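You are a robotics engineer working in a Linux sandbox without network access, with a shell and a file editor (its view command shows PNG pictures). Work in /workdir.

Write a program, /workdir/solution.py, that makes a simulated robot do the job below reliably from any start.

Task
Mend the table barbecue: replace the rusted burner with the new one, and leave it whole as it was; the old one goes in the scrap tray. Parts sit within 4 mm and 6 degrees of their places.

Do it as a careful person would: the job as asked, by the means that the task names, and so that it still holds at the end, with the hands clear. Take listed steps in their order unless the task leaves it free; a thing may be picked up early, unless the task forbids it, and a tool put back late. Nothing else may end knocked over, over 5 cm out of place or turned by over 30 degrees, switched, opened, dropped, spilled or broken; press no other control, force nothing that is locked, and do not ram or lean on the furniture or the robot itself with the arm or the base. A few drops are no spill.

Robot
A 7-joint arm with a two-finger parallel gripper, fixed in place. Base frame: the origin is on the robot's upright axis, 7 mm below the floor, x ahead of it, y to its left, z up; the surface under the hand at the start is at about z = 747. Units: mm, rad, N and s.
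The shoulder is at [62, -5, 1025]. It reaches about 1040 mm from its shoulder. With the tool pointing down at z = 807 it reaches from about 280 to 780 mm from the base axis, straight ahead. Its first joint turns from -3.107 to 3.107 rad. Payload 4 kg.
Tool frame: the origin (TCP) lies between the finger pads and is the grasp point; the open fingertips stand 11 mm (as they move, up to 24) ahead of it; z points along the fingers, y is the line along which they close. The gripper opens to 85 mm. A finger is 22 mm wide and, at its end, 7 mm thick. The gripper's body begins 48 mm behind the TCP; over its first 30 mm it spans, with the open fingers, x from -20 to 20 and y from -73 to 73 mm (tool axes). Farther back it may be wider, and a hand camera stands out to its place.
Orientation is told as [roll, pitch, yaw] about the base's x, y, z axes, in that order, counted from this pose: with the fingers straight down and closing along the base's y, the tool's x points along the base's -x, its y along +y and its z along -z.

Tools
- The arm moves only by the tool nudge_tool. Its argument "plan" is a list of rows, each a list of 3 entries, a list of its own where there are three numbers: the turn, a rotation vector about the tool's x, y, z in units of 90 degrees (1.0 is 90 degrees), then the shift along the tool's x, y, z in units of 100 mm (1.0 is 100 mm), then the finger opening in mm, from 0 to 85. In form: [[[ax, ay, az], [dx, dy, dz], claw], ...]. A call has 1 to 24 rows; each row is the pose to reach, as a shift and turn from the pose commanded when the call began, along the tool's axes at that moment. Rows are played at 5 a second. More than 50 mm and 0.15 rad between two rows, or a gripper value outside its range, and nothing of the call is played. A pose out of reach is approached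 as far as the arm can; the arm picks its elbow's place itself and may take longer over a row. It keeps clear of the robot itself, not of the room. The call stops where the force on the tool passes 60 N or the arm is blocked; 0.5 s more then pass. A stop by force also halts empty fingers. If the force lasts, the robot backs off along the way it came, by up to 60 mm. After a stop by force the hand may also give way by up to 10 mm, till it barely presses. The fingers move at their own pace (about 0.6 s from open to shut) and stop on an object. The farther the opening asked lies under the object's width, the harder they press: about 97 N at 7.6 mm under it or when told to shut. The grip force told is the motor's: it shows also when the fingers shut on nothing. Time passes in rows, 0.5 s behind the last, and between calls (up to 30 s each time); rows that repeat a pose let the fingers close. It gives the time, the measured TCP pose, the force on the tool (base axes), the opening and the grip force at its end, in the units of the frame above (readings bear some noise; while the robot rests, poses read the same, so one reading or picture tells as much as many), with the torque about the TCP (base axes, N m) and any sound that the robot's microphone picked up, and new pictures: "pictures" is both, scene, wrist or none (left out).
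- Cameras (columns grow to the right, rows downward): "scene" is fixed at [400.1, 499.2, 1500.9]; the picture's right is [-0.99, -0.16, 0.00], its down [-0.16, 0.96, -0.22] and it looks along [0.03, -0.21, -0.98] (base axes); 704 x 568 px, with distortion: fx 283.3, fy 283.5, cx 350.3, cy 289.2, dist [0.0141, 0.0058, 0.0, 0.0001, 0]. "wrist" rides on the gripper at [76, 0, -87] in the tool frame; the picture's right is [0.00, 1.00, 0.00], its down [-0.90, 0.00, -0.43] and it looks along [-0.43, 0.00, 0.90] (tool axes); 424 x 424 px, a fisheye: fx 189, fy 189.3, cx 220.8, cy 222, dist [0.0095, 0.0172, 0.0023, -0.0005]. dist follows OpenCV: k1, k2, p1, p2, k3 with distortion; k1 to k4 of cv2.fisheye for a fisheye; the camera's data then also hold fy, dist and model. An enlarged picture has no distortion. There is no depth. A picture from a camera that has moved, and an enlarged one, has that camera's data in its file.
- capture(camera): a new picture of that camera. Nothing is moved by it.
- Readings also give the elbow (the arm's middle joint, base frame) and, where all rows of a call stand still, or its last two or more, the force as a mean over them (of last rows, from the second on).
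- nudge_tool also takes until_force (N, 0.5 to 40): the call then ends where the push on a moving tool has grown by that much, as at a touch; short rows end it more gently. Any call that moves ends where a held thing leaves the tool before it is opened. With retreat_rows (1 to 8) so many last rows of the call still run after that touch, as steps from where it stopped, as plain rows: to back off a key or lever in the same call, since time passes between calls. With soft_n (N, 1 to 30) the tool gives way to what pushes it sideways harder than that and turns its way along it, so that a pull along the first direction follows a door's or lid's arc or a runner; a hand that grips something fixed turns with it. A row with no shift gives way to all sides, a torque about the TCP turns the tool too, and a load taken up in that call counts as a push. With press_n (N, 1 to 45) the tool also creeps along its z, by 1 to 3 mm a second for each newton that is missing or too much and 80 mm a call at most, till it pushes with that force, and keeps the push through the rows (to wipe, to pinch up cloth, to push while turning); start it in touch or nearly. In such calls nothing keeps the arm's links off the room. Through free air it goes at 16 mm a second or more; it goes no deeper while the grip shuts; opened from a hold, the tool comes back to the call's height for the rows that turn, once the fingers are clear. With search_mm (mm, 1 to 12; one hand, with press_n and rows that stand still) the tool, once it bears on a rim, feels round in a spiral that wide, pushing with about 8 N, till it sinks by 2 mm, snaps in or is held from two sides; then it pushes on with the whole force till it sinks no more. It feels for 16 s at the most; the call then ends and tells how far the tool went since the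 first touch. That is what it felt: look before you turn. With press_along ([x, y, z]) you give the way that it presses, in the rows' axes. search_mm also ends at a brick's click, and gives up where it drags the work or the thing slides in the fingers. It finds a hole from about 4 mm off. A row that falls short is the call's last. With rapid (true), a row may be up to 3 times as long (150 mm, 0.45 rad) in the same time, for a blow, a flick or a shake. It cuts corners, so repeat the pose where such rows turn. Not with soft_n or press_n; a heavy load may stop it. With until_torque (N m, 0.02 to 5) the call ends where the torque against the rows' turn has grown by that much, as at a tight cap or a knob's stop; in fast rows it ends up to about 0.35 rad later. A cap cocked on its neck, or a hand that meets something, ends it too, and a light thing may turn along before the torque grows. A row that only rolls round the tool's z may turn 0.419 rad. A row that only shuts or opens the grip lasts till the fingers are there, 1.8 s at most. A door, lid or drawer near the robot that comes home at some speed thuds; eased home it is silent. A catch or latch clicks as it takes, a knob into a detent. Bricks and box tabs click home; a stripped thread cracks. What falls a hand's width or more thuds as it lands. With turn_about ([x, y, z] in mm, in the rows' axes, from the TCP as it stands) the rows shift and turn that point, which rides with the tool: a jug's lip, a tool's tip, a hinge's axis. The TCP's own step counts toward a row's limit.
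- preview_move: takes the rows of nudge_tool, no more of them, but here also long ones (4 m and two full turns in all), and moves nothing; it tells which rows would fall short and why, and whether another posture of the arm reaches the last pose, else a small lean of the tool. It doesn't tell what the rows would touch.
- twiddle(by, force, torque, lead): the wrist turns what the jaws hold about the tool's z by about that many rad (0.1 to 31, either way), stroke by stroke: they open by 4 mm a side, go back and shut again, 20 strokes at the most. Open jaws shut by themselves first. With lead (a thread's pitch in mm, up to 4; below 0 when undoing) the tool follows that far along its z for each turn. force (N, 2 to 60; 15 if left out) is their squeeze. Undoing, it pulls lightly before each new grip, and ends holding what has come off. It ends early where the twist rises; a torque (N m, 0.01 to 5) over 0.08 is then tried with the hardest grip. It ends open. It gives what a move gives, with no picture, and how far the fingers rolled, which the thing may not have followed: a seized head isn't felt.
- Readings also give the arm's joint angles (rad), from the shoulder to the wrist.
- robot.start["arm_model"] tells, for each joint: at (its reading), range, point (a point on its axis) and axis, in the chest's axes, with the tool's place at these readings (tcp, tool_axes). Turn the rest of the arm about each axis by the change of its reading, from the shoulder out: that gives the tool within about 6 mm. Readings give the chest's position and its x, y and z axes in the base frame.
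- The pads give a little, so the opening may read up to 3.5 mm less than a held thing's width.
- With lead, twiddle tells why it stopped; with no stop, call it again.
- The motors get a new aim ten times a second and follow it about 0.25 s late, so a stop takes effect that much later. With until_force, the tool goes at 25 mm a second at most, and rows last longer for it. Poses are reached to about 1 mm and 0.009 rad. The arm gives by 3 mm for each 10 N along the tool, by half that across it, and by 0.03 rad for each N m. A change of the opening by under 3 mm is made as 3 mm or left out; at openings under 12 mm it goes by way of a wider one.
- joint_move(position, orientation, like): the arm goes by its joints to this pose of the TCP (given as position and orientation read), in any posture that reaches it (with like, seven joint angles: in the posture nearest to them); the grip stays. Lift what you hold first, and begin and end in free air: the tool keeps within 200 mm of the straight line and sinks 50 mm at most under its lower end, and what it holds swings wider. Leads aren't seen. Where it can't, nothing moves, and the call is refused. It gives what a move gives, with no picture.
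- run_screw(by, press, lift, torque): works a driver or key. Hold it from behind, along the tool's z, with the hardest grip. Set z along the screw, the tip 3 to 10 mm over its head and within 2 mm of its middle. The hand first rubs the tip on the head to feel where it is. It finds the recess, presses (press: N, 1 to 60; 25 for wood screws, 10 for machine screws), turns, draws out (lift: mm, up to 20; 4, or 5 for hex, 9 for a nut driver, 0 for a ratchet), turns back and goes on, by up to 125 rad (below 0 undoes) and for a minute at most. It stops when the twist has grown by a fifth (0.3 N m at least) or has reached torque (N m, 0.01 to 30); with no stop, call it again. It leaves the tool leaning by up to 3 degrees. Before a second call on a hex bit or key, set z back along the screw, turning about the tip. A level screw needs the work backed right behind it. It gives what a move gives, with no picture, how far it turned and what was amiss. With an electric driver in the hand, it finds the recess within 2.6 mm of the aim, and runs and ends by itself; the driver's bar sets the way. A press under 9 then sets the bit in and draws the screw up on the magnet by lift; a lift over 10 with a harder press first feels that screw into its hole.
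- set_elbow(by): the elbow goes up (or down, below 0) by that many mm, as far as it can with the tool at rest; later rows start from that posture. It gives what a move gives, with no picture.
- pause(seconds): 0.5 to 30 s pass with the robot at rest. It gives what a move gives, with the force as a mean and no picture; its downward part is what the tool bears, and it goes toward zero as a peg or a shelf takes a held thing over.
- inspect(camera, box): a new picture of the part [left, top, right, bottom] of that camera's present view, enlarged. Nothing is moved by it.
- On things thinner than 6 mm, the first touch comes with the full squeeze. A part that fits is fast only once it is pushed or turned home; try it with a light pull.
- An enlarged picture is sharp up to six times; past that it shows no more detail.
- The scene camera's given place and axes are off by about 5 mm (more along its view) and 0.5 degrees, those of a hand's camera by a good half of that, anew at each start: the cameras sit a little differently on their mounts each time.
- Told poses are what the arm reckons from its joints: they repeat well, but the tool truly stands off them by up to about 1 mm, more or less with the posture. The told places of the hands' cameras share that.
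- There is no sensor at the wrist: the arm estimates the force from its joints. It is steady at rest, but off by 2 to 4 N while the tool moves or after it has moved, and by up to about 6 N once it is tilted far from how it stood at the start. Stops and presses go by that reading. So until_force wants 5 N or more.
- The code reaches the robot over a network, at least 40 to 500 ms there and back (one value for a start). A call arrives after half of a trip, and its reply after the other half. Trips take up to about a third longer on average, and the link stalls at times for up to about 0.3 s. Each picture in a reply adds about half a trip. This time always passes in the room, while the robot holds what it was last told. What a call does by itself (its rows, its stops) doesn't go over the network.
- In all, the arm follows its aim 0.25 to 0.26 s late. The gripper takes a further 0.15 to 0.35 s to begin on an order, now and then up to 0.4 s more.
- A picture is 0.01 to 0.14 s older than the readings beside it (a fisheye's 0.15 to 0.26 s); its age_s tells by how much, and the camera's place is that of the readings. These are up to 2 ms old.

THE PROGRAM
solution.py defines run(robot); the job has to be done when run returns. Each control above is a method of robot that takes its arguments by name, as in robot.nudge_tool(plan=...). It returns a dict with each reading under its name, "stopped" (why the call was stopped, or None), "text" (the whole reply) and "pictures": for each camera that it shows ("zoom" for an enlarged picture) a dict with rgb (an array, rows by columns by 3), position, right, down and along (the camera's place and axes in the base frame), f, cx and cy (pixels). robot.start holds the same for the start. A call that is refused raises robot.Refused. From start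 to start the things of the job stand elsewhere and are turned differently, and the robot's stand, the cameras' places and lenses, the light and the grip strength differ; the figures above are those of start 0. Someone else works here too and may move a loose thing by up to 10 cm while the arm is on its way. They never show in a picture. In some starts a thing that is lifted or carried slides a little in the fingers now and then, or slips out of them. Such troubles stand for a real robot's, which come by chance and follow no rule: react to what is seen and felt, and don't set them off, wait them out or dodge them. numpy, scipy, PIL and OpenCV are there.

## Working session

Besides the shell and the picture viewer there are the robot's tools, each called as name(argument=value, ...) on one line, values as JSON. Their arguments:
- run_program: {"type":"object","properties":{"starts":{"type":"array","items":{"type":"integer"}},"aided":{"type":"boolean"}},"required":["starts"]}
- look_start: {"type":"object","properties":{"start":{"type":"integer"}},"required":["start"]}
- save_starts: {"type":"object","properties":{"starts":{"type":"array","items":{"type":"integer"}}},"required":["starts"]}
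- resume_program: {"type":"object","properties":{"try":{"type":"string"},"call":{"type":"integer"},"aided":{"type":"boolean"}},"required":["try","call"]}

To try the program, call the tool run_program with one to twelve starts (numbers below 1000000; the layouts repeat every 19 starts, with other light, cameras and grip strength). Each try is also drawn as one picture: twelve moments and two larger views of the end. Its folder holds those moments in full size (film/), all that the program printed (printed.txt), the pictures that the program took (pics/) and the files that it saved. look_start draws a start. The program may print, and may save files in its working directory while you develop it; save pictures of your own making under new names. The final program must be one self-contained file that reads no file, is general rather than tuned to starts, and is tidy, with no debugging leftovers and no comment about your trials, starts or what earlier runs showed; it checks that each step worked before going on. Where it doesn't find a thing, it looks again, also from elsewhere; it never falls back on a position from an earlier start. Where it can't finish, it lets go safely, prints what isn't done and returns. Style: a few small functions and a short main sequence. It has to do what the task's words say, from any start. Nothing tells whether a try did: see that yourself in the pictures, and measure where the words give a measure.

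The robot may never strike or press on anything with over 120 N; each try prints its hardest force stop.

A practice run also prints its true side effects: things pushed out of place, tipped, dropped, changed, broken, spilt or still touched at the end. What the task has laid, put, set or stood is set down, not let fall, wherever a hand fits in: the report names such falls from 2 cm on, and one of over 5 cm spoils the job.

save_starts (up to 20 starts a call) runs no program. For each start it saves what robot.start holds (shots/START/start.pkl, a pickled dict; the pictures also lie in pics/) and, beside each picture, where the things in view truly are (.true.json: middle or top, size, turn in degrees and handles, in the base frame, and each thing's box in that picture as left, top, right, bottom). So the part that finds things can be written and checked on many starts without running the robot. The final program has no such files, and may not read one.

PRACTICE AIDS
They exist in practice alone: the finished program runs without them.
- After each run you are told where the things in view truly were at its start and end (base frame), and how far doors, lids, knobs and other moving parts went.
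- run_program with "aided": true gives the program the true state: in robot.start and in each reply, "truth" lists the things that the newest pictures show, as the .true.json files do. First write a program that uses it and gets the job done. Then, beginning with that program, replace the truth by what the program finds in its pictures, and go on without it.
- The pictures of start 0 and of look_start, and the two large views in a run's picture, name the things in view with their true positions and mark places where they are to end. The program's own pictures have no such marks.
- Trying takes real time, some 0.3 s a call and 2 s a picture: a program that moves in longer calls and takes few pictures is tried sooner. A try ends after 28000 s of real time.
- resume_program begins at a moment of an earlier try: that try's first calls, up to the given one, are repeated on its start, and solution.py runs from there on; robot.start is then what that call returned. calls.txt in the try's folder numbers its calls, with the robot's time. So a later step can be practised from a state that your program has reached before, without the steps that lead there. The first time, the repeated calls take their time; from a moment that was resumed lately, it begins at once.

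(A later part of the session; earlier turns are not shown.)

```bash
cd /workdir && ls && ls dev src runs | head -150 && cat src/a_base.py src/b_vision.py
```

```text
__pycache__
dev
pics
runs
shots
solution.py
src
start0
dev:
P.py
Q.py
aided.py
aided2.py
aided3.py
build.py
cal.pkl
ed.py
ev.py
gt.pkl
gt.py
head.py
lay.py
lg.sh
lib0.py
lib1.py
m1.py
m2.py
meas.py
mont.py
q10.json
rec.py
t.py
t2.py
t3.py
t4.py
vis.py
wrap.py

runs:
002_start10
003_start10
004_start10
005_start10
006_start10
007_start10
008_start10
009_start10
010_start10
011_start10
012_start10
013_start10
014_start0
014_start2
015_start2
016_start2
017_start2
018_start0
018_start2
019_start0
019_start1
019_start3
019_start5
019_start7
019_start9
020_start1
020_start11
020_start12
020_start3
020_start4
020_start6
020_start8
020_start9
021_start13
021_start14
021_start2
021_start6
022_start0
022_start2
023_start0
023_start1
023_start2
023_start5
024_start0
024_start1
024_start2
024_start5

src:
a_base.py
b_vision.py
c_arm.py
d_job.py
"""Replace the rusted burner of the table barbecue, and put the barbecue together again.

Every part is found by fitting its outline to pictures of the hand's camera. A pose is a 4 x 4
matrix that includes the part's scale. Model sizes are in mm at scale 1, in the barbecue's frame:
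origin in the middle of the rim, x to the right, y to the back, z up. Parts lie along their y.
"""
from collections import namedtuple
from itertools import product

import cv2
import numpy as np
from numpy.linalg import inv, norm
from scipy.optimize import least_squares
from scipy.spatial.transform import Rotation

X, Y, Z = np.eye(3)
RANDOM = np.random.default_rng(0)


# ---------------------------------------------------------------- geometry

def turn(vector):
    return Rotation.from_rotvec(vector).as_matrix()


def wrap(angle):
    return (angle + np.pi) % (2 * np.pi) - np.pi


def ramp(value, zero, one):
    return np.clip((value - zero) / (one - zero), 0, 1)


def pose(place=(0, 0, 0), axes=np.eye(3)):
    matrix = np.eye(4)
    matrix[:3, :3], matrix[:3, 3] = axes, place
    return matrix


def rigid(frame):
    return pose(frame[:3, 3], frame[:3, :3] / norm(frame[:3, :3], axis=0))


def raised(frame, height):
    return pose(Z * max(height - frame[2, 3], 0)) @ frame


def distance(a, b):
    return norm(a[:3, 3] - b[:3, 3])


def point(frame, x=0., y=0., z=0.):
    return (frame @ [x, y, z, 1])[:3]


def points(frame, places):
    return places @ frame[:3, :3].T + frame[:3, 3]


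def offsets(rows):
    """Poses from rows of shift (3), turn (3), growth and stretch along y."""
    poses = np.tile(np.eye(4), (len(rows), 1, 1))
    poses[:, :3, :3] = turn(rows[:, 3:6]) * np.exp(rows[:, 6, None, None] + rows[:, 7, None, None] * Y)
    poses[:, :3, 3] = rows[:, :3]
    return poses


# ---------------------------------------------------------------- pictures

class View:
    """One picture with its camera. What the hand covers counts as unseen."""

    def __init__(self, picture, white=None, mount=np.eye(4), opening=None, hand=None):
        self.picture, self.opening, self.hand = picture, opening, hand
        axes = np.column_stack([picture[k] for k in ("right", "down", "along")])
        self.frame = pose(picture["position"], axes) @ mount
        self.rgb = np.float32(picture["rgb"])
        if white is not None:
            self.rgb *= np.float32(np.mean(white) / white)
        self.cache = {}

    def pixels(self, x, y, z):
        """Column and row of points given in the camera's axes."""
        lens = self.picture
        k = [np.float32(k) for k in lens.get("dist", (0, 0))]
        off = np.hypot(x, y) + 1e-6
        bend = np.arctan2(off, z)
        if lens.get("model") != "fisheye":
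            bend = np.tan(np.minimum(bend, 1.2))
        gain = bend * (1 + bend ** 2 * (k[0] + k[1] * bend ** 2)) / off
        return (np.float32(lens["cx"] + lens["f"] * gain * x),
                np.float32(lens["cy"] + lens.get("fy", lens["f"]) * gain * y))

    def project(self, points):
        return self.pixels(*((points - point(self.frame)) @ self.frame[:3, :3]).T)

    def mask(self):
        rows, columns = np.indices(self.rgb.shape[:2])
        if self.opening is None:
            return np.ones(rows.shape)
        aside = abs(columns - self.picture["cx"])
        fingers = (rows > 234 + self.opening / 7 + ramp(aside - self.opening * .7, 25, 150) * 90)
        between = (aside < self.opening * .66) & (rows < 328)
        return (np.hypot(rows - 212, columns - 212) < 206) & (between | ~fingers)

    def layers(self, likeness, blur):
        """Per pixel: how well it fits a part's colour, its lightness, its warmth, and whether it is seen."""
        if (likeness, blur) not in self.cache:
            red, green, blue = np.moveaxis(np.log(cv2.GaussianBlur(self.rgb, (0, 0), .6) + 6), 2, 0)
            light = (red + green + blue) / 3
            stack = np.float32(np.dstack([likeness(light, red - green, green - blue), light, red - blue]))
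            self.cache[likeness, blur] = np.float32(np.dstack([cv2.GaussianBlur(stack, (0, 0), blur), self.mask()]))
        return self.cache[likeness, blur]


def anything(light, red, yellow):
    return np.ones_like(light)


def grey(light, red, yellow):
    return ramp(abs(red + yellow - .05), .38, .15)


def reddish(light, red, yellow):
    return (np.exp(red) - 1 - (1 - np.exp(-yellow)) * 1.1) * np.exp(light - (red - yellow) / 3 - 4.2) * 3


def rusty(light, red, yellow):
    return ramp(red, .22, .45)


def blue(light, red, yellow):
    return ramp(red + yellow, 0, -.35)


def golden(light, red, yellow):
    return ramp(yellow - red, .1, .4) * ramp(yellow, .2, .45)


def warm(light, red, yellow):
    return ramp(red + yellow, .15, .5)


def striped(light, red, yellow):
    detail = abs(light - cv2.GaussianBlur(light, (0, 0), 3))
    return ramp(cv2.GaussianBlur(detail, (0, 0), 4), .11, .2)


def by_colour(inner, outer):
    return inner[..., 0] - outer[..., 0]


def by_ridge(inner, outer):
    return np.tanh(np.minimum(inner[..., 0], 1.5) - abs(outer[..., 0]))


def by_lightness(inner, outer):
    return np.tanh((inner[..., 1] - outer[..., 1]) * 1.5) * inner[..., 0]


def by_shine(inner, outer):
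    step = inner - outer
    return np.tanh(np.maximum(step[..., 1] * 1.5, step[..., 1] * .3) + step[..., 0]) * inner[..., 0]


def by_change(inner, outer):
    step = inner - outer
    return np.tanh(np.hypot(step[..., 1] * 2, step[..., 2] * 3)) * inner[..., 0]


# ---------------------------------------------------------------- outlines

class Shape:
    """Outlines, each as (probes, likeness, contrast). A probe is place (3), direction (3), radius and weight."""

    def __init__(self, coarse, *outlines, repeat=(0, 0, 0)):
        self.coarse, self.repeats = coarse, np.array([pose(np.multiply(repeat, k)) for k in (-2, -1, 1, 2)])
        self.outlines = [(np.float32(probes), likeness, contrast) for probes, likeness, contrast in outlines]
        self.probes = np.vstack([probes for probes, _, _ in self.outlines])


def edge(start, end, count, radius=0., weight=1.):
    """Probes along an edge that has the part on its left, or along one side of a rod."""
    start, end = np.array(start, float), np.array(end, float)
    return [[*(start + (end - start) * (i + .5) / count), *((end - start) / norm(end - start)), radius, weight]
            for i in range(count)]


def rod(start, end, count, radius, weight=1.):
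    return edge(start, end, count, radius, weight) + edge(end, start, count, radius, weight)


def path(corners, counts, weight=1.):
    return [p for a, b, count in zip(corners, corners[1:], counts) for p in edge(a, b, count, 0, weight)]


def rectangle(x, y, z, across, along):
    return path([(x, -y, z), (x, y, z), (-x, y, z), (-x, -y, z), (x, -y, z)], [along, across] * 2)


def band(probes, radius):
    return [[*p[:3], *np.multiply(p[3:6], side), radius, p[7]] for side in (1, -1) for p in probes]


PAD_EDGES = [p for a, b in ((43.4, 49.1), (-49.1, -43.4)) for p in edge((11, a, 6), (11, a, -26.5), 10)
             + edge((11, b, -26.5), (11, b, 6), 10) + edge((11, a, -26.5), (11, b, -26.5), 4)]
BARS = ([p for x in np.linspace(-83.5, 83.5, 8) for p in rod((x, -130, 0), (x, 130, 0), 8, 2.5)]
        + [p for y in (-91, 91) for p in rod((-83.5, y, -4.5), (83.5, y, -4.5), 7, 2.3, 2)])
EAVES = edge((28.4, -102, 11), (28.4, 102, 11), 24) + edge((-28.4, 102, 11), (-28.4, -102, 11), 24)
GABLES = (path([(18, 121.5, 15), (0, 121.5, 22), (-18, 121.5, 15)], [7, 7])
          + path([(-18, -121.5, 15), (0, -121.5, 22), (18, -121.5, 15)], [7, 7]))
SMOOTH = ([p for x in (-17, -9, 9, 17) for p in edge((x, -110, 17), (x, 110, 17), 10, 0, -.7)]
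          + [p for y in range(-108, 109, 12) for p in edge((-20, y, 18), (20, y, 18), 2, 0, -.7)])
TUBE = rod((0, -117, 0), (0, 62, 0), 18, 9.2) + edge((-6, -119, 0), (6, -119, 0), 3)
TAB = path([(8, 64, 2), (13.05, 76, 2), (13.05, 117.1, 2), (-13.05, 117.1, 2), (-13.05, 76, 2), (-8, 64, 2)],
           [4, 6, 6, 6, 4])
NECK = path([(-7.5, 64, 2), (-3, 70, 3), (3, 70, 3), (7.5, 64, 2)], [2, 3, 2])
HOLES = (band([[0, 104.65, 2, np.cos(a), np.sin(a), 0, 0, -2] for a in np.arange(4) * np.pi / 4], 3.25)
         + band([[x, y, 8, 1, 0, 0, 0, -.5] for x in (-5.2, 5.2) for y in np.linspace(-52.3, 53.2, 16)], 1.2))
HEAD = rod((0, -12, 0), (0, 12, 0), 5, 7) + edge((-5, -13, 0), (5, -13, 0), 3) + edge((5, 13, 0), (-5, 13, 0), 3)
SHANK = rod((0, -30, 0), (0, -16, 0), 4, 2.5, .6)
HEAD_ENDS = [p for y, middle in ((12, np.pi), (-12, 0)) for p in path(
    [(7 * np.sin(a), y, 7 * np.cos(a)) for a in middle + np.linspace(-1, 1, 9)], [1] * 8)]

PADS = Shape(2.5, (PAD_EDGES, anything, by_lightness))
FIREBOX = Shape(30, (rectangle(179, 134, 0, 8, 6), striped, by_colour))
RIM = Shape(5, (band(rectangle(180.75, 135.4, 0, 44, 34), 1.5), reddish, by_ridge))
GRID = Shape(5, (BARS, grey, by_lightness), repeat=(23.86, 0, 0))
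ROOF = Shape(6, (EAVES + SMOOTH, grey, by_change), (GABLES, grey, by_shine))
RUST = Shape(8, (TUBE + TAB, rusty, by_colour))
STEEL = Shape(7, (TUBE, grey, by_colour), (TAB + NECK, grey, by_shine), (HOLES, anything, by_lightness),
              repeat=(0, 7, 0))
PEG = Shape(6, (HEAD, golden, by_colour), (SHANK, anything, by_change))
KNOB = Shape(3, (HEAD_ENDS, warm, by_colour))
BOWL = Shape(14, (rectangle(56, 146, 35, 8, 16), blue, by_colour))


def probes_seen(probes, view, poses):
    """For each pose, the probes' places in the camera's axes, and the way out of the part across the line of sight."""
    placed = np.float32(inv(view.frame) @ poses)
    x, y, z = places = np.moveaxis(placed[:, :3, :3] @ probes[:, :3].T + placed[:, :3, 3:], 1, 0)
    a, b, c = np.moveaxis(placed[:, :3, :3] @ probes[:, 3:6].T, 1, 0)
    out = np.array([y * c - z * b, z * a - x * c, x * b - y * a])
    return places, out * norm(placed[:, :3, :1], axis=1) / (norm(out, axis=0) + 1e-6)


def rate(shape, view, poses, reach):
    """How well the shape at each pose fits the picture, probing that far to either side of its outlines."""
    total = 0
    for probes, likeness, contrast in shape.outlines:
        places, out = probes_seen(probes, view, poses)
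        radius, weight = probes[:, 6], probes[:, 7]
        layers = view.layers(likeness, round(.4 + reach * .2, 1))
        inner, outer = (cv2.remap(layers, *view.pixels(*(places + out * np.float32(d))), cv2.INTER_LINEAR)
                        for d in (np.where(radius > 0, np.maximum(radius - reach, 0), -reach), radius + reach))
        total += (contrast(inner, outer) * np.minimum(inner[..., 3], outer[..., 3])) @ weight
    return total / abs(shape.probes[:, 7]).sum()


def unit_steps(shape, views, at, spread, reach):
    """Offsets within the spread, each of which moves the outline in the pictures by about that reach."""
    nudged = at @ offsets(np.vstack([np.zeros(8), np.diag(spread) / 100]))
    moves = np.hstack([((places[:, 1:] - places[:, :1]) * out[:, :1]).sum(0) * 100 / reach
                       for places, out in (probes_seen(shape.probes, view, nudged) for view in views)])
    return np.linalg.cholesky(inv(moves @ moves.T / moves.shape[1] + 4 * np.eye(8))).T * spread


def polish(score, best, steps):
    """Climb to the top of the score by sampling ever closer around the best samples."""
    cover = np.eye(8)
    for _ in range(12):
        samples = RANDOM.multivariate_normal(np.zeros(8), cover, 150)
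        elite = samples[np.argsort(-score(best @ offsets(samples @ steps)))[:25]]
        cover = .4 * cover + .6 * elite.T @ elite / len(elite)
        best = best @ offsets(elite.mean(0, keepdims=True) @ steps)[0]
    return best


def locate(shape, views, guess, spread, tries=1500, fine=1.4, penalty=lambda poses: 0):
    """The best pose within about that spread (shift, turn, growth, stretch) of the guess, and its score."""
    spread = np.r_[spread, np.zeros(8 - len(spread))]

    def score(poses, reach=fine):
        sideways, lengthways, _, height = (inv(guess) @ poses)[:, 2].T
        doubt = norm(np.c_[height, lengthways, sideways] / (spread[2:5] + .01), axis=1) ** 2
        return np.concatenate([np.mean([rate(shape, view, some, reach) for view in views], 0) - penalty(some)
                               for some in np.array_split(poses, len(poses) // 2000 + 1)]) - .025 * doubt

    poses = guess @ offsets(RANDOM.uniform(-1, 1, (tries, 8)) * spread * RANDOM.choice([.1, .3, 1, 1], (tries, 8)))
    poses = poses[np.argsort(-score(poses, shape.coarse))[:int(tries ** .5 / 4) + 8]]
    for reach in np.geomspace(shape.coarse, fine, 5)[[0, 0, 1, 1, 2, 3, 3, 4, 4, 4]]:
        draws = RANDOM.standard_t(2, (60, 8)) * (RANDOM.random((60, 8)) < .5) * np.linspace(0, 1.5, 60)[:, None]
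        near = np.array([at @ offsets(draws.clip(-6, 6) @ unit_steps(shape, views, at, spread, reach)) for at in poses])
        near[:, 1:5] = poses[:, None] @ shape.repeats
        scores = score(near.reshape(-1, 4, 4), reach).reshape(-1, 60)
        keep = np.argsort(-scores.max(1))[:max(10, len(poses) * 9 // 10)]
        poses = near[keep, scores.argmax(1)[keep]]
    poses = np.array([polish(score, at, unit_steps(shape, views, at, spread, fine * .7)) for at in poses[:2]])
    return poses[score(poses).argmax()], score(poses).max()


def rim_marks(view, box, reach):
    """Points of the rim, where the middle of its red band shows near each, and the way across the band."""
    places, ways = RIM.probes[:len(RIM.probes) // 2, :3], RIM.probes[:len(RIM.probes) // 2, 3:6]
    at = np.array(view.project(points(box, places)))
    along = np.array(view.project(points(box, places + ways))) - at
    along /= norm(along, axis=0)
    across = np.array([-along[1], along[0]])
    steps = np.arange(-reach, reach + .1, .25)
    lines = at[..., None] + across[..., None] * steps
    cuts = np.mean([cv2.remap(view.layers(reddish, .6), *np.float32(lines + along[..., None] * i), cv2.INTER_CUBIC)
                    for i in range(-2, 3)], 0)
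    red, top = cuts[..., 0], cuts[..., 0].max(1)
    inside = (np.cross(ways, Z) * (point(inv(box) @ view.frame) - places)).sum(1) < 0
    good = inside & (cuts[..., 3].min(1) > .95) & (top > .4) & (red[:, [0, -1]].max(1) < .35 * top)
    weights = np.maximum(red - .6 * top[:, None], 1e-9)
    return places[good], (at + across * (weights @ steps) / weights.sum(1))[:, good], across[:, good]


def fit_rim(views, box, doubt, tilt=1e-6):
    """The barbecue's pose, and the camera's turn about the fingers, that fit the rim in all views."""
    doubt = np.r_[np.maximum(doubt, 1e-6), [tilt] * 3]
    pivot = pose((0, 18, 98))

    def changed(x):
        box_row, turn_row = np.insert((x * doubt)[:5], [3, 3, 5], 0), (x * doubt)[5:]
        return box @ offsets(box_row[None])[0], pivot @ pose(axes=turn(turn_row)) @ inv(pivot)

    def as_seen(view, x):
        moved, turned = changed(x)
        return view.frame @ inv(view.frame @ turned) @ moved

    def misses(x):
        return np.concatenate([x * .5] + [((view.project(points(as_seen(view, x), places)) - at) * across).sum(0)
                                          for view, (places, at, across) in zip(views, marks)])

    x = np.zeros(8)
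    for reach in 7, 5:
        marks = [rim_marks(view, as_seen(view, x), reach) for view in views]
        x = least_squares(lambda y: misses(y - 9), x + 9, loss="soft_l1", f_scale=.4, diff_step=.002).x - 9
    return changed(x)


def find_mount(views):
    """The camera's shift from its told place, from where the open fingers show."""
    riding = [View(view.picture, mount=inv(view.frame) @ inv(view.hand) @ view.frame) for view in views]
    fingers, _ = locate(PADS, riding, np.eye(4), [10, 10, 12], 3000, .8)
    return pose(-point(fingers) @ riding[0].frame[:3, :3])
```

```bash
cd /workdir && cat src/c_arm.py
```

```text
# ---------------------------------------------------------------- the arm

DOWN = np.diag([-1., 1, -1])
SHOULDER = np.array([60., 0, 1025])
UPPER_ARM, FOREARM, WRIST = 421, 314, 310
LIMITS = np.array([2.95, 2.1, 2.95, 2.5, 2.95, 1.95, 2.98])


class Mishap(Exception):
    """A step went wrong; it may be tried again."""


def facing(heading, lean=(0, 0, 0)):
    """The axes of a hand that points down with its camera toward that heading, and is then leant."""
    return turn(lean) @ turn(Z * (heading + np.pi)) @ DOWN


def coordinates(hand):
    """A hand's pose as place (3), lean (3) and heading."""
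    across = np.cross(hand[:3, 2], Z)
    lean = across / (norm(across) + 1e-9) * np.arctan2(norm(across), -hand[2, 2])
    x, y, _ = turn(-lean) @ hand[:3, 0]
    return np.r_[hand[:3, 3], lean, np.arctan2(y, x)]


def unwound(row, joints):
    """The heading of these coordinates, in the full turn that the wrist is in at those joint angles."""
    near = np.arctan2(row[1], row[0] - SHOULDER[0]) + joints[4] + joints[6]
    return near + wrap(row[6] - near)


def posture(hand):
    """Joint angles that reach this pose with the elbow high, or None."""
    wrist = point(hand, z=-WRIST) - SHOULDER
    reach = norm(wrist)
    if not 255 < reach < 703:
        return None
    line = wrist / reach
    rise = np.arccos((UPPER_ARM ** 2 + reach ** 2 - FOREARM ** 2) / (2 * UPPER_ARM * reach))
    highest = turn(np.cross(line, Z) / norm(line[:2]) * rise) @ line
    for swing in sorted(np.linspace(-1.2, 1.2, 13), key=lambda swing: abs(swing - .6 * (hand[2, 2] > -.8))):
        elbow = turn(line * swing) @ highest
        side = np.sign(elbow[:2] @ wrist[:2])
        first = np.arctan2(elbow[1] * side, elbow[0] * side), np.arccos(elbow[2]) * side
        x, y, z = Rotation.from_euler("ZY", first).inv().apply(wrist - UPPER_ARM * elbow)
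        second = np.arctan2(y, x), np.arccos(z / FOREARM)
        forearm = Rotation.from_euler("ZY", first) * Rotation.from_euler("ZY", second)
        a, b, c = (forearm.inv() * Rotation.from_matrix(hand[:3, :3])).as_euler("ZYZ")
        joints = np.array([*first, -second[0], second[1], -a, b, wrap(np.pi - c)])
        if all(abs(joints) < LIMITS):
            return joints
    return None


def within_reach(hand):
    """This pose, drawn toward the middle of the arm's reach as far as need be."""
    out = (point(hand, z=-WRIST) - SHOULDER) * [1, 1, 0]
    nearer = (pose(out * (420 / norm(out) - 1) * share) @ hand for share in np.linspace(0, 1, 40))
    return next((near for near in nearer if posture(near) is not None), hand)


def tips(opening):
    """How far the fingertips stand ahead of the TCP."""
    return np.sqrt(57.15 ** 2 - (opening / 2 - 6) ** 2) - 33


def hull(opening):
    """Points on the outside of the hand and its camera."""
    depths, marks = np.arange(0, 300, 6), [0, 6, 54, 85, 100, 125]
    thick = np.interp(depths, marks, [11, 11, 20, 22, 38, 50])
    wide = np.interp(depths, marks, [opening / 2 + 7, opening / 2 + 12, 49, 67.5, 67.5, 50])
    return np.vstack([np.c_[a * thick, b * wide, tips(opening) - depths] for a, b in product((-1, 0, 1), (-1, 1))]
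                     + list(product((65, 100), (-30, 30), (-88, -122))))


class Arm:
    """Moves to poses in the base frame. `at` is where the hand is, `aim` where it was sent."""

    def __init__(self, robot):
        self.robot, self.claw, self.holding = robot, 85., False
        self.note(robot.start)
        self.aim = self.at

    def note(self, reply):
        self.reply = reply
        self.at = pose(reply["position"], Rotation.from_euler("xyz", reply["orientation"]).as_matrix() @ DOWN)

    def play(self, way, **options):
        """Go through up to 24 poses; tell whether the hand got to the end unstopped."""
        plan = [[(Rotation.from_matrix(row[:3, :3]).as_rotvec() * 2 / np.pi).tolist(), (point(row) / 100).tolist(),
                 self.claw] for row in inv(self.aim) @ way]
        self.note(self.robot.nudge_tool(plan=plan, pictures="none", **options))
        stopped = self.reply["stopped"]
        sent, got = coordinates(way[-1]), coordinates(self.at)
        lag = np.r_[(got - sent)[:6], wrap(got[6] - sent[6])]
        if stopped or "press_n" in options:
            sent += lag
        elif norm(self.reply["contact_force"]) < 8:
            sent += lag * (1 if norm(lag[:3]) > 1.5 or norm(lag[3:]) > .02 else .4)
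        self.aim = pose(sent[:3], facing(sent[6], sent[3:6]))
        if stopped and "left the tool" in stopped and self.holding:
            raise Mishap("the part slipped out")
        return not stopped and norm(lag[:3]) < 15

    def move(self, goal, step=35, **options):
        """Go straight to the goal. A big turn takes the way round that the wrist has room for."""
        start, end = coordinates(self.aim), coordinates(goal)
        start[6] = unwound(start, self.reply["joint angles"])
        joints = posture(goal) if abs(wrap(end[6] - start[6])) > .6 else None
        end[6] = start[6] + wrap(end[6] - start[6]) if joints is None else unwound(end, joints)
        count = int(max(norm((end - start)[:3]) / step, norm((end - start)[3:]) / .11)) + 1
        way = np.array([pose(row[:3], facing(row[6], row[3:6])) for row in np.linspace(start, end, count + 1)[1:]])
        return all(self.play(way[i:i + 24], **options) for i in range(0, count, 24))

    def swing(self, goal):
        """Go to the goal by the joints, which also brings the elbow up."""
        joints = posture(goal)
        try:
            self.note(self.robot.joint_move(position=point(goal).tolist(), like=joints.tolist(), orientation=Rotation.
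                                            from_matrix(goal[:3, :3] @ DOWN).as_euler("xyz").tolist()))
            self.aim = self.at
        except self.robot.Refused:
            self.move(goal)

    def grip(self, opening, holding=False):
        self.holding = holding
        if opening != self.claw:
            self.claw = float(opening)
            self.play(self.aim[None])

    def wiggle(self, pivot, force):
        """Twist to and fro about an upright line while pushing down, or with a force under 0 pulling up."""
        twists = [pose(pivot, turn(Z * angle)) @ pose(-pivot) for angle in [.13, 0, -.13, 0] * 5 + [0, 0]]
        self.play(twists @ self.aim, press_n=abs(force), press_along=(-np.sign(force) * self.aim[2, :3]).tolist())
```

```bash
cd /workdir && cat src/d_job.py
```

```text
# ---------------------------------------------------------------- the parts

TABLE, FLOOR, BAY = -128.6, -95, 89.9
CLEAR = 62
UPRIGHT = facing(np.pi / 2)
HALF_TURN = pose(axes=turn(Z * np.pi))
TUBE_ROUTE = ((0, 8.65, 33), (0, 19.65, 18), (0, 19.65, 0))

# width, opening: across the grip, and of the fingers on their way there. depth: of the fingertips under the origin.
# rest: height of the origin when the part lies. seat, route: its place from the bay's middle, and the way in to that.
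# sure, fair: scores of a fit that needs no further search, and of one that counts as a sighting.
Part = namedtuple("Part", "name shape width opening depth rest seat route sure fair")
GRATE = Part("grate", GRID, 28.9, 40, 8, 6.8, (0, 0, -11.4), ((0, 0, 20),), .45, .3)
TENT = Part("flame tent", ROOF, 56.4, 68, -1, 0, (0, 0, -46.3), ((0, 0, 42), (0, 0, 14)), .35, .2)
OLD = Part("rusted burner", RUST, 19, 32, 8, 9.5, (0, -8.65, -68.6), TUBE_ROUTE, .5, .3)
NEW = Part("new burner", STEEL, 19, 25, 8, 9.5, (0, -8.65, -68.6), TUBE_ROUTE, .36, .24)
PIN = Part("pin", PEG, 14, 24, 6, 7, (0, 96, -54), ((0, 0, 24),), .5, .35)

SURVEY = [pose((20, -74, 121), facing(np.pi / 2, (.4, 0, 0))), pose((93, -19, 120), facing(2.87, (.1, .4, 0))),
          pose((-53, -19, 120), facing(.27, (.1, -.4, 0))), pose((280, 0, 110), UPRIGHT), pose((BAY, 0, 55), UPRIGHT)]
SEARCHES = [((12, 12, 8, .08, .05, .15), 3000), ((110, 110, 4, .03, .03, .7), 20000),
            ((110, 110, 4, .03, .03, np.pi), 30000), ((70, 70, 50, .4, .3, .7), 20000)]
ELSEWHERE = [(0, 0), (0, 30), (110, 0), (-110, 0), (0, -100), (0, 100), (0, 0)]
NUDGES = [(0, 0), (0, 0), (0, 1.5), (0, -1.5), (1.5, 0), (-1.5, 0), (0, 3), (0, -3)]


def misfit(part, a, b):
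    """How far any point of the part lies apart between two poses."""
    places = part.shape.probes[:, :3]
    return norm(points(a, places) - points(b, places), axis=1).max()


def over_bay(at, middle):
    return abs(at[0, 3] - middle) < BAY and abs(at[1, 3]) < 132 and at[2, 3] < 0


# ---------------------------------------------------------------- the job

class Job:
    """Looks and moves in the barbecue's frame. A step returns True once it is done."""

    def __init__(self, robot):
        self.robot, self.arm = robot, Arm(robot)
        self.box, self.white, self.mount = np.eye(4), None, np.eye(4)
        self.middle, self.tray = BAY, pose((390, 0, TABLE))
        self.where, self.part, self.held = {}, None, None

    @property
    def size(self):
        return norm(self.box[:3, 0])

    @property
    def hand(self):
        return rigid(inv(self.box) @ self.arm.at)

    def ground(self, x, y):
        """The height of what stands fast at these places."""
        (a, b, _, c), (d, e, _, f) = inv(self.tray)[:2]
        inset = np.minimum(56 - abs(a * x + b * y + c), 146 - abs(d * x + e * y + f))
        return np.select([(abs(x - self.middle) < 87.2) & (abs(y) < 131.7), (abs(x) < 182.3) & (abs(y) < 137),
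                          abs(inset - 2) < 5], [FLOOR, -8.5, TABLE + 35], TABLE)

    def levelled(self, part, at):
        """This pose, laid flat on the ground under it."""
        x, y, _ = point(at)
        return pose((x, y, self.ground(x, y) + part.rest), turn(Z * np.arctan2(at[1, 0], at[0, 0])))

    def seats(self, part):
        """The part's pose in the barbecue; the pin may be turned about its axis."""
        seat = pose(np.add(part.seat, X * self.middle))
        if part is not PIN:
            return [seat]
        return [seat @ pose(axes=turn(Z * angle) @ turn(X * np.pi / 2)) for angle in (0, -.2, .2, -.4, .4, -.6, .6)]

    def spares(self, part):
        """Places where the part can wait, and be gripped as its seat asks."""
        if part is GRATE:
            return [pose((-self.middle * .98, 0, 1.6))]
        if part is TENT:
            return [pose((-self.middle * .98, 0, 4.1), turn(Z * .44))]
        if part is PIN:
            return [pose((x, y, TABLE + 7), turn(Z * angle)) for x, y, angle in ((-302, -70, -2.8), (262, 110, np.pi))]
        return [pose((182.3 + 78 / self.size, 0, TABLE + 9.5), turn(Z * np.pi * (self.where[part][1, 1] < 0)))]

    # moving

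    def move(self, goal, **options):
        return self.arm.move(rigid(self.box @ goal), **options)

    def feel(self, goal, step=3, force=6):
        """Move until something is touched; tell whether the way was free."""
        return self.move(goal, step=step, until_force=force)

    def travel(self, goal, height=CLEAR):
        """Go up, and across to above the goal, or as near to that as the arm reaches."""
        def above(at, level):
            return within_reach(rigid(self.box @ raised(at, level)))

        if self.hand[2, 3] < height - 5 and not self.feel(raised(self.hand, height), 10, 15):
            raise Mishap("the way up is blocked")
        if self.part is None and np.trace((inv(self.hand) @ goal)[:3, :3]) < 2.6:
            self.arm.move(above(self.hand, 130))
            self.arm.swing(above(goal, 130))
        if not self.arm.move(above(goal, height)):
            raise Mishap("the arm did not get there")

    def has_room(self, part, hand):
        """Whether the arm reaches this grip, and the hand gets to within a few mm of it without touching."""
        x, y, z = points(hand, hull(part.opening * self.size) / self.size - 6 * Z).T
        return all(z > self.ground(x, y)) and posture(rigid(self.box @ hand)) is not None

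    # looking

    def picture(self):
        picture = self.robot.capture(camera="wrist")["pictures"]["wrist"]
        return View(picture, self.white, self.mount, self.arm.reply["opening"], self.arm.at)

    def look(self):
        """A view in the barbecue's frame, which the rim in that view sets right."""
        view = self.picture()
        self.box, _ = fit_rim([view], self.box, [2, 2, 0, .01, 0])
        view.frame = inv(self.box) @ view.frame
        return view

    def enlarge(self, view, at):
        middle = np.ravel(view.project(point(at)[None]))
        box = np.int32(np.r_[middle - 35, middle + 35]).tolist()
        large = View(self.robot.inspect(camera="wrist", box=box)["pictures"]["zoom"], self.white)
        large.frame = view.frame @ inv(View(view.picture).frame) @ large.frame
        return large

    def look_from(self, x, y, z=CLEAR):
        self.travel(pose((x, y, z), UPRIGHT))
        self.arm.grip(85)
        return self.look()

    def search(self, part, views, guess):
        """The likeliest pose of a part that lies about, and its score."""
        def sunk(poses):
            x, y, z = np.moveaxis(poses[:, :3, :3] @ part.shape.probes[::3, :3].T + poses[:, :3, 3:], 1, 0)
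            return (z < self.ground(x, y) + 3.5).mean(1)

        best, top = guess, -1
        for spread, tries in SEARCHES:
            at, score = locate(part.shape, views, guess, np.multiply(spread, [1, 1, 1, 1, part.width > 20, 1]), tries,
                               penalty=sunk)
            if score > top + .03:
                best, top = at, score
            if top > part.sure:
                break
        flat = self.levelled(part, best)
        if misfit(part, best, flat) < 14:
            best, _ = locate(part.shape, views, flat, (4, 4, 0, 0, 0, .05))
        return (best @ HALF_TURN if part.width > 20 and best[1, 1] < 0 else best), top

    def find(self, part):
        """The part's pose, seen from close by. The search starts where it was last."""
        for shift in ELSEWHERE:
            guess = self.where[part]
            x, y = guess[:2, 3] + shift + RANDOM.uniform(-8, 8, 2)
            views = [self.look_from(x + aside, y - 65, min(guess[2, 3] + 140, 95)) for aside in (70 * np.sign(x), 0)]
            at, score = self.search(part, views, guess)
            if score > part.fair:
                self.where[part] = at
                if norm(at[:2, 3] - (x, y)) < 60:
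                    return at
        raise Mishap(f"the {part.name} is not to be seen")

    def find_tray(self):
        for shift in ELSEWHERE:
            x, y = self.tray[:2, 3] + shift
            tray, score = locate(BOWL, [self.look_from(x, y - 100)], pose(point(self.tray)),
                                 [130, 130, 0, 0, 0, 1, .15, .15], 12000, 3)
            if score > .45:
                self.tray = tray
                if norm(tray[:2, 3] - (x, y)) < 40:
                    return rigid(tray)
        raise Mishap("the scrap tray is not to be seen")

    def check_hold(self):
        """See how the part sits in the fingers now, and give its pose. The pin is too small for this view."""
        part, view = self.part, self.look()
        if part is not PIN:
            spread = (0, 15, 3, .04) if part is OLD else (1, 15, 8, .2, .03, .01)
            at, score = locate(part.shape, [view], self.hand @ self.held, spread)
            if score < part.fair * .6:
                raise Mishap(f"the {part.name} is not in the hand as it should be")
            self.held = inv(self.hand) @ at
        return self.hand @ self.held

    # handling

    def grips(self, part):
        """Poses of the hand on the part. The first is the one for its seat, the others are makeshifts."""
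        spots = [(-4, -np.pi / 4), (0, 0), (-2, -.4), (2, .4), (4, .7)] if part is PIN else [
            (0, 0), (40, 0), (-40, 0), (-80, 0)]
        reach = tips(part.width * self.size) / self.size
        return [pose(Y * along, turn(X * pitch) @ turn(Y * roll) @ UPRIGHT)
                @ pose(Z * (part.depth / np.cos(pitch) - 11 * abs(np.tan(pitch)) - reach))
                for roll in sorted(np.linspace(-.54, .54, 19), key=abs) for along, pitch in spots]

    def choose(self, part, starts, goals, grips):
        """The first start, goal and grip for which the hand has room at both ends, or None."""
        return next(((start, goal, grip) for grip, start, goal in product(grips, starts, goals)
                     if self.has_room(part, start @ grip) and self.has_room(part, goal @ grip)), None)

    def take(self, part, at, grip):
        goal, width = at @ grip, part.width * self.size
        near = goal @ pose(Z * -18)
        self.arm.grip(part.opening * self.size)
        self.travel(near)
        if not (self.feel(near, 10, 10) and self.feel(goal)):
            if distance(self.hand, goal) > 9:
                raise Mishap(f"something is in the way to the {part.name}")
            self.arm.grip(width + 1)  # leaning fingers get deeper when they are less open
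            self.feel(goal, 1.5)
        short = point(inv(self.hand) @ goal) * [1, 0, 1]
        self.arm.grip(width - 9, holding=True)
        self.part, self.held = part, pose(short) @ inv(grip)
        if abs(self.arm.reply["opening"] + 2 - width) > 3.5:
            raise Mishap(f"the fingers missed the {part.name}")
        if misfit(part, self.check_hold(), at) > 14:
            raise Mishap(f"the {part.name} has moved")

    def lift_out(self):
        """Lead the held part out of the bay, backward along its way in."""
        at = self.hand @ self.held
        seat = pose(np.add(self.part.seat, X * self.middle))
        for offset in self.part.route[::-1]:
            stage = pose(offset) @ seat @ (HALF_TURN if at[1, 1] < 0 else np.eye(4))
            if stage[2, 3] > at[2, 3] - 4 and not self.feel(stage @ inv(self.held), 5, 16):
                raise Mishap(f"the {self.part.name} catches on something")

    def carry(self, goal):
        """Bring the held part over the goal. For a short way over the bare table it is hardly lifted."""
        at = self.hand @ self.held
        low = max(at[2, 3], goal[2, 3]) < TABLE + 12 and misfit(self.part, at, goal) < 130
        self.travel(goal @ inv(self.held), 85 if self.part is PIN else TABLE + 45 if low else 50)
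        self.check_hold()

    def lay(self, goal):
        """Carry the held part to the goal, and set it down on what is there."""
        self.carry(goal)
        if self.feel(pose(Z * 12) @ goal @ inv(self.held), 10, 8):
            self.feel(pose(Z * -15) @ goal @ inv(self.held), 2, 5)
        self.release()
        return distance(self.where[self.last], goal) < 20

    def release(self):
        """Ease off, open, and draw the fingers away."""
        part, hand = self.part, self.hand
        self.where[part], self.part, self.last = hand @ self.held, None, part
        self.move(pose(Z * np.clip(self.arm.reply["contact_force"][2] * .3, 0, 6)) @ rigid(inv(self.box) @ self.arm.aim))
        self.arm.grip(part.opening * self.size)
        self.move(hand @ pose(Z * -18), step=6)

    def recover(self):
        """After a mishap, set down what the hand holds, or note where it fell."""
        part = self.part
        self.arm.note(self.robot.pause(seconds=1))
        try:
            if part and self.arm.reply["opening"] > self.arm.claw + 2.5:
                self.feel(pose(Z * -220) @ self.hand, 4)
                self.release()
        except Mishap:
            pass
        if self.part:
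            self.where[part], self.part = self.levelled(part, self.hand @ self.held), None
            if over_bay(self.where[part], self.middle) and part is not PIN:
                self.where[part][2, 3] = part.seat[2]
            self.arm.grip(part.opening * self.size)

    def pick(self, part, at, goals, exact=False):
        """Take the part up for one of the goals, and give that. Where a seat's grip has no room, only shift the part."""
        grips = self.grips(part)
        plan = self.choose(part, [at], goals, grips[:1] if exact else grips)
        shift = None if plan else self.choose(part, [at], self.spares(part), grips)
        if not (plan or shift):
            raise Mishap(f"there is no room to grip the {part.name}")
        _, goal, grip = plan or shift
        self.take(part, at, grip)
        if over_bay(at, self.middle) and part is not PIN:
            self.lift_out()
        if shift:
            self.lay(goal)
            raise Mishap(f"the {part.name} needs a new grip")
        return goal

    def insert(self, seat):
        """Lead the held part along its way in; where it catches, back off and try a little aside."""
        part = self.part
        stages = [pose(offset) @ seat for offset in part.route]
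        way = -np.array(part.route[-1]) / norm(part.route[-1])
        self.carry(stages[0])
        self.feel(stages[0] @ inv(self.held), 8, 8)
        at = self.check_hold()
        for aside, along in NUDGES:
            nudge = pose(aside * X + along * np.cross(X, way))
            passed = max(1, sum(stage[2, 3] > at[2, 3] - 3 for stage in stages))
            self.move(nudge @ stages[passed - 1] @ inv(self.held), step=6)
            all(self.feel(nudge @ stage @ inv(self.held), 3, 7) for stage in stages[passed:] + [seat])
            at = self.check_hold()
            if misfit(part, at, seat) < 3.5:
                self.feel(seat @ inv(self.held))
                return

    def find_hole(self, seat):
        """Touch the burner's tab with the held pin, then probe for the place where the pin goes deeper."""
        def touch(x, y, height):
            above = pose((x, y, height)) @ seat @ inv(self.held)
            self.move(above, step=5)
            self.feel(pose(Z * -22) @ above, 1.5, 5)
            return (self.hand @ self.held)[2, 3] - seat[2, 3]

        self.carry(seat)
        self.feel(pose(Z * 30) @ seat @ inv(self.held), 8, 8)
        view = self.look()
        guess = self.hand @ self.held
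        at, score = locate(KNOB, [self.enlarge(view, guess)], guess, (0, 0, 6, .2), fine=.5)
        if score > .5:
            self.held = inv(self.hand) @ at
        tab = touch(8, 0, 30)
        return any(touch(x, y, tab + 4) < tab - 2 for x, y in NUDGES[1:])

    def work_pin(self, force):
        """Wiggle the held pin in or out as far as it goes; give its height over its seat."""
        def height():
            return (self.hand @ self.held)[2, 3] - PIN.seat[2]

        for _ in range(10):
            before = height()
            self.arm.wiggle(point(self.arm.at @ pose(point(self.held) * self.size)), force)
            if height() > before - .4 if force > 0 else height() > 19:
                break
        return height()

    # steps

    def survey(self):
        """Find the barbecue, and the camera's true place on the hand."""
        scene = View(self.robot.capture(camera="scene")["pictures"]["scene"])
        box, _ = locate(FIREBOX, [scene], pose((400, 0, 872)), [400, 750, 0, 0, 0, np.pi / 2, .08], 40000, 12)
        self.box = rigid(box @ HALF_TURN if point(inv(box), *SHOULDER)[1] > 0 else box)
        self.arm.grip(85)
        self.arm.swing(within_reach(self.box @ pose((0, -8, 175), UPRIGHT)))
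        view = self.picture()
        columns, rows = view.project(points(self.box, RANDOM.uniform(-1, 1, (500, 3)) * [130, 90, 0]))
        self.white = View(view.picture).rgb[np.int32(rows), np.int32(columns)].mean(0)
        views = [View(view.picture, self.white, opening=85, hand=view.hand)]
        self.box, score = locate(RIM, views, self.box, [50, 50, 20, 0, 0, .2, .1], 20000)
        if score < .25:
            self.arm.swing(pose((450, -np.sign(self.box[1, 3]) * 250, 1100), facing(0)))
            raise Mishap("the barbecue is not to be seen")
        for hand in SURVEY:
            self.arm.move(within_reach(rigid(self.box @ hand)))
            views.append(self.picture())
        self.calibrate(views)
        self.where = {part: self.seats(part)[0] for part in (GRATE, TENT, OLD, PIN)}
        self.where[NEW] = pose((260, 0, TABLE + NEW.rest))
        return True

    def calibrate(self, views):
        def remounted():
            return [View(view.picture, self.white, self.mount, 85, view.hand) for view in views]

        self.mount = find_mount([View(view.picture, self.white, hand=view.hand) for view in views])
        self.box, _ = locate(RIM, remounted(), self.box, [15, 15, 20, 0, 0, .05, .08], 4000)
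        self.box, _ = fit_rim(remounted(), self.box, [10, 10, 10, .05, .05])
        self.arm.grip(17 * self.size)
        reach = tips(17 * self.size) / self.size
        self.feel(pose((BAY, 0, reach + 3), UPRIGHT), 8, 8)
        if self.feel(pose((BAY, 0, reach - 20), UPRIGHT), 1.5):
            raise Mishap("the grate is not where it showed")
        self.box = self.box @ pose(Z * (self.hand[2, 3] - reach + 8.9))
        self.box, turned = fit_rim(remounted(), self.box, [10, 10, 0, .05, .05], .004)
        self.mount = self.mount @ turned

    def take_off(self, part):
        return self.lay(self.pick(part, self.find(part), self.spares(part)))

    def draw_pin(self):
        seats, spares = self.seats(PIN), self.spares(PIN)[:1]
        if distance(self.where[PIN], seats[0]) > 20:
            return self.lay(self.pick(PIN, self.find(PIN), spares))
        plan = self.choose(PIN, seats, spares, self.grips(PIN)[:1])
        if not plan:
            raise Mishap("the pin is out of reach")
        seat, spare, grip = plan
        self.take(PIN, seat, grip)
        if self.work_pin(-12) < 19:
            raise Mishap("the pin does not come out")
        return self.lay(spare)

    def scrap(self):
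        bed = pose(Z * (4 + OLD.rest))
        tray = self.find_tray()
        at = self.find(OLD)
        if all(abs(points(inv(self.tray) @ at, RUST.probes[:, :3])).max(0) < (54, 144, 32)):
            return True
        self.pick(OLD, at, [tray @ bed, tray @ HALF_TURN @ bed][::1 if at[1, 1] > 0 else -1])
        self.lay(self.find_tray() @ (bed if at[1, 1] > 0 else HALF_TURN @ bed))
        return False

    def fit(self, part):
        at, seats = self.find(part), self.seats(part)
        if misfit(part, at, seats[0]) < 3.2:
            return True
        self.insert(self.pick(part, at, seats, exact=True))
        self.release()
        return False

    def fit_pin(self):
        seats = self.seats(PIN)
        if distance(self.where[PIN], seats[0]) > 20:
            if not self.find_hole(self.pick(PIN, self.find(PIN), seats, exact=True)) or self.work_pin(16) > 9:
                self.lay(self.spares(PIN)[0])
                raise Mishap("the pin does not go into its hole")
            self.release()
        return self.press_pin()

    def press_pin(self):
        """Press on the pin's head with one fingertip, and feel that it is down."""
        corner = np.array([11, 9.5, tips(12)]) / self.size
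        slant = turn(X * .3) @ UPRIGHT
        corner[0] *= -1
        top = pose(point(self.seats(PIN)[0], y=13), slant) @ pose(-corner)
        self.arm.grip(12)
        self.travel(top)
        self.feel(pose(Z * 16) @ top, 10, 8)
        self.feel(pose(Z * -12) @ top, 2, 28)
        return abs(self.hand[2, 3] - top[2, 3]) < 2.5

    def attempt(self, step, *arguments):
        """Repeat a step until it is done; give None, or what went wrong last."""
        trouble = "it does not sit as it should"
        for _ in range(8):
            try:
                if step(*arguments):
                    return None
            except Mishap as mishap:
                trouble = str(mishap)
                self.recover()
        return trouble


def run(robot):
    job = Job(robot)
    steps = [("find the barbecue", job.survey),
             ("take off the grate", job.take_off, GRATE),
             ("take out the flame tent", job.take_off, TENT),
             ("draw the pin", job.draw_pin),
             ("put the rusted burner in the scrap tray", job.scrap),
             ("fit the new burner", job.fit, NEW),
             ("pin the burner", job.fit_pin),
             ("put the flame tent back", job.fit, TENT),
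             ("put the grate back", job.fit, GRATE)]
    for done, (_, *step) in enumerate(steps):
        trouble = job.attempt(*step)
        if trouble:
            print(f"Stopped, as {trouble}. Not done: " + "; ".join(name for name, *_ in steps[done:]))
            break
    job.arm.move(pose(Z * 80) @ job.arm.at, step=10, until_force=15)
```

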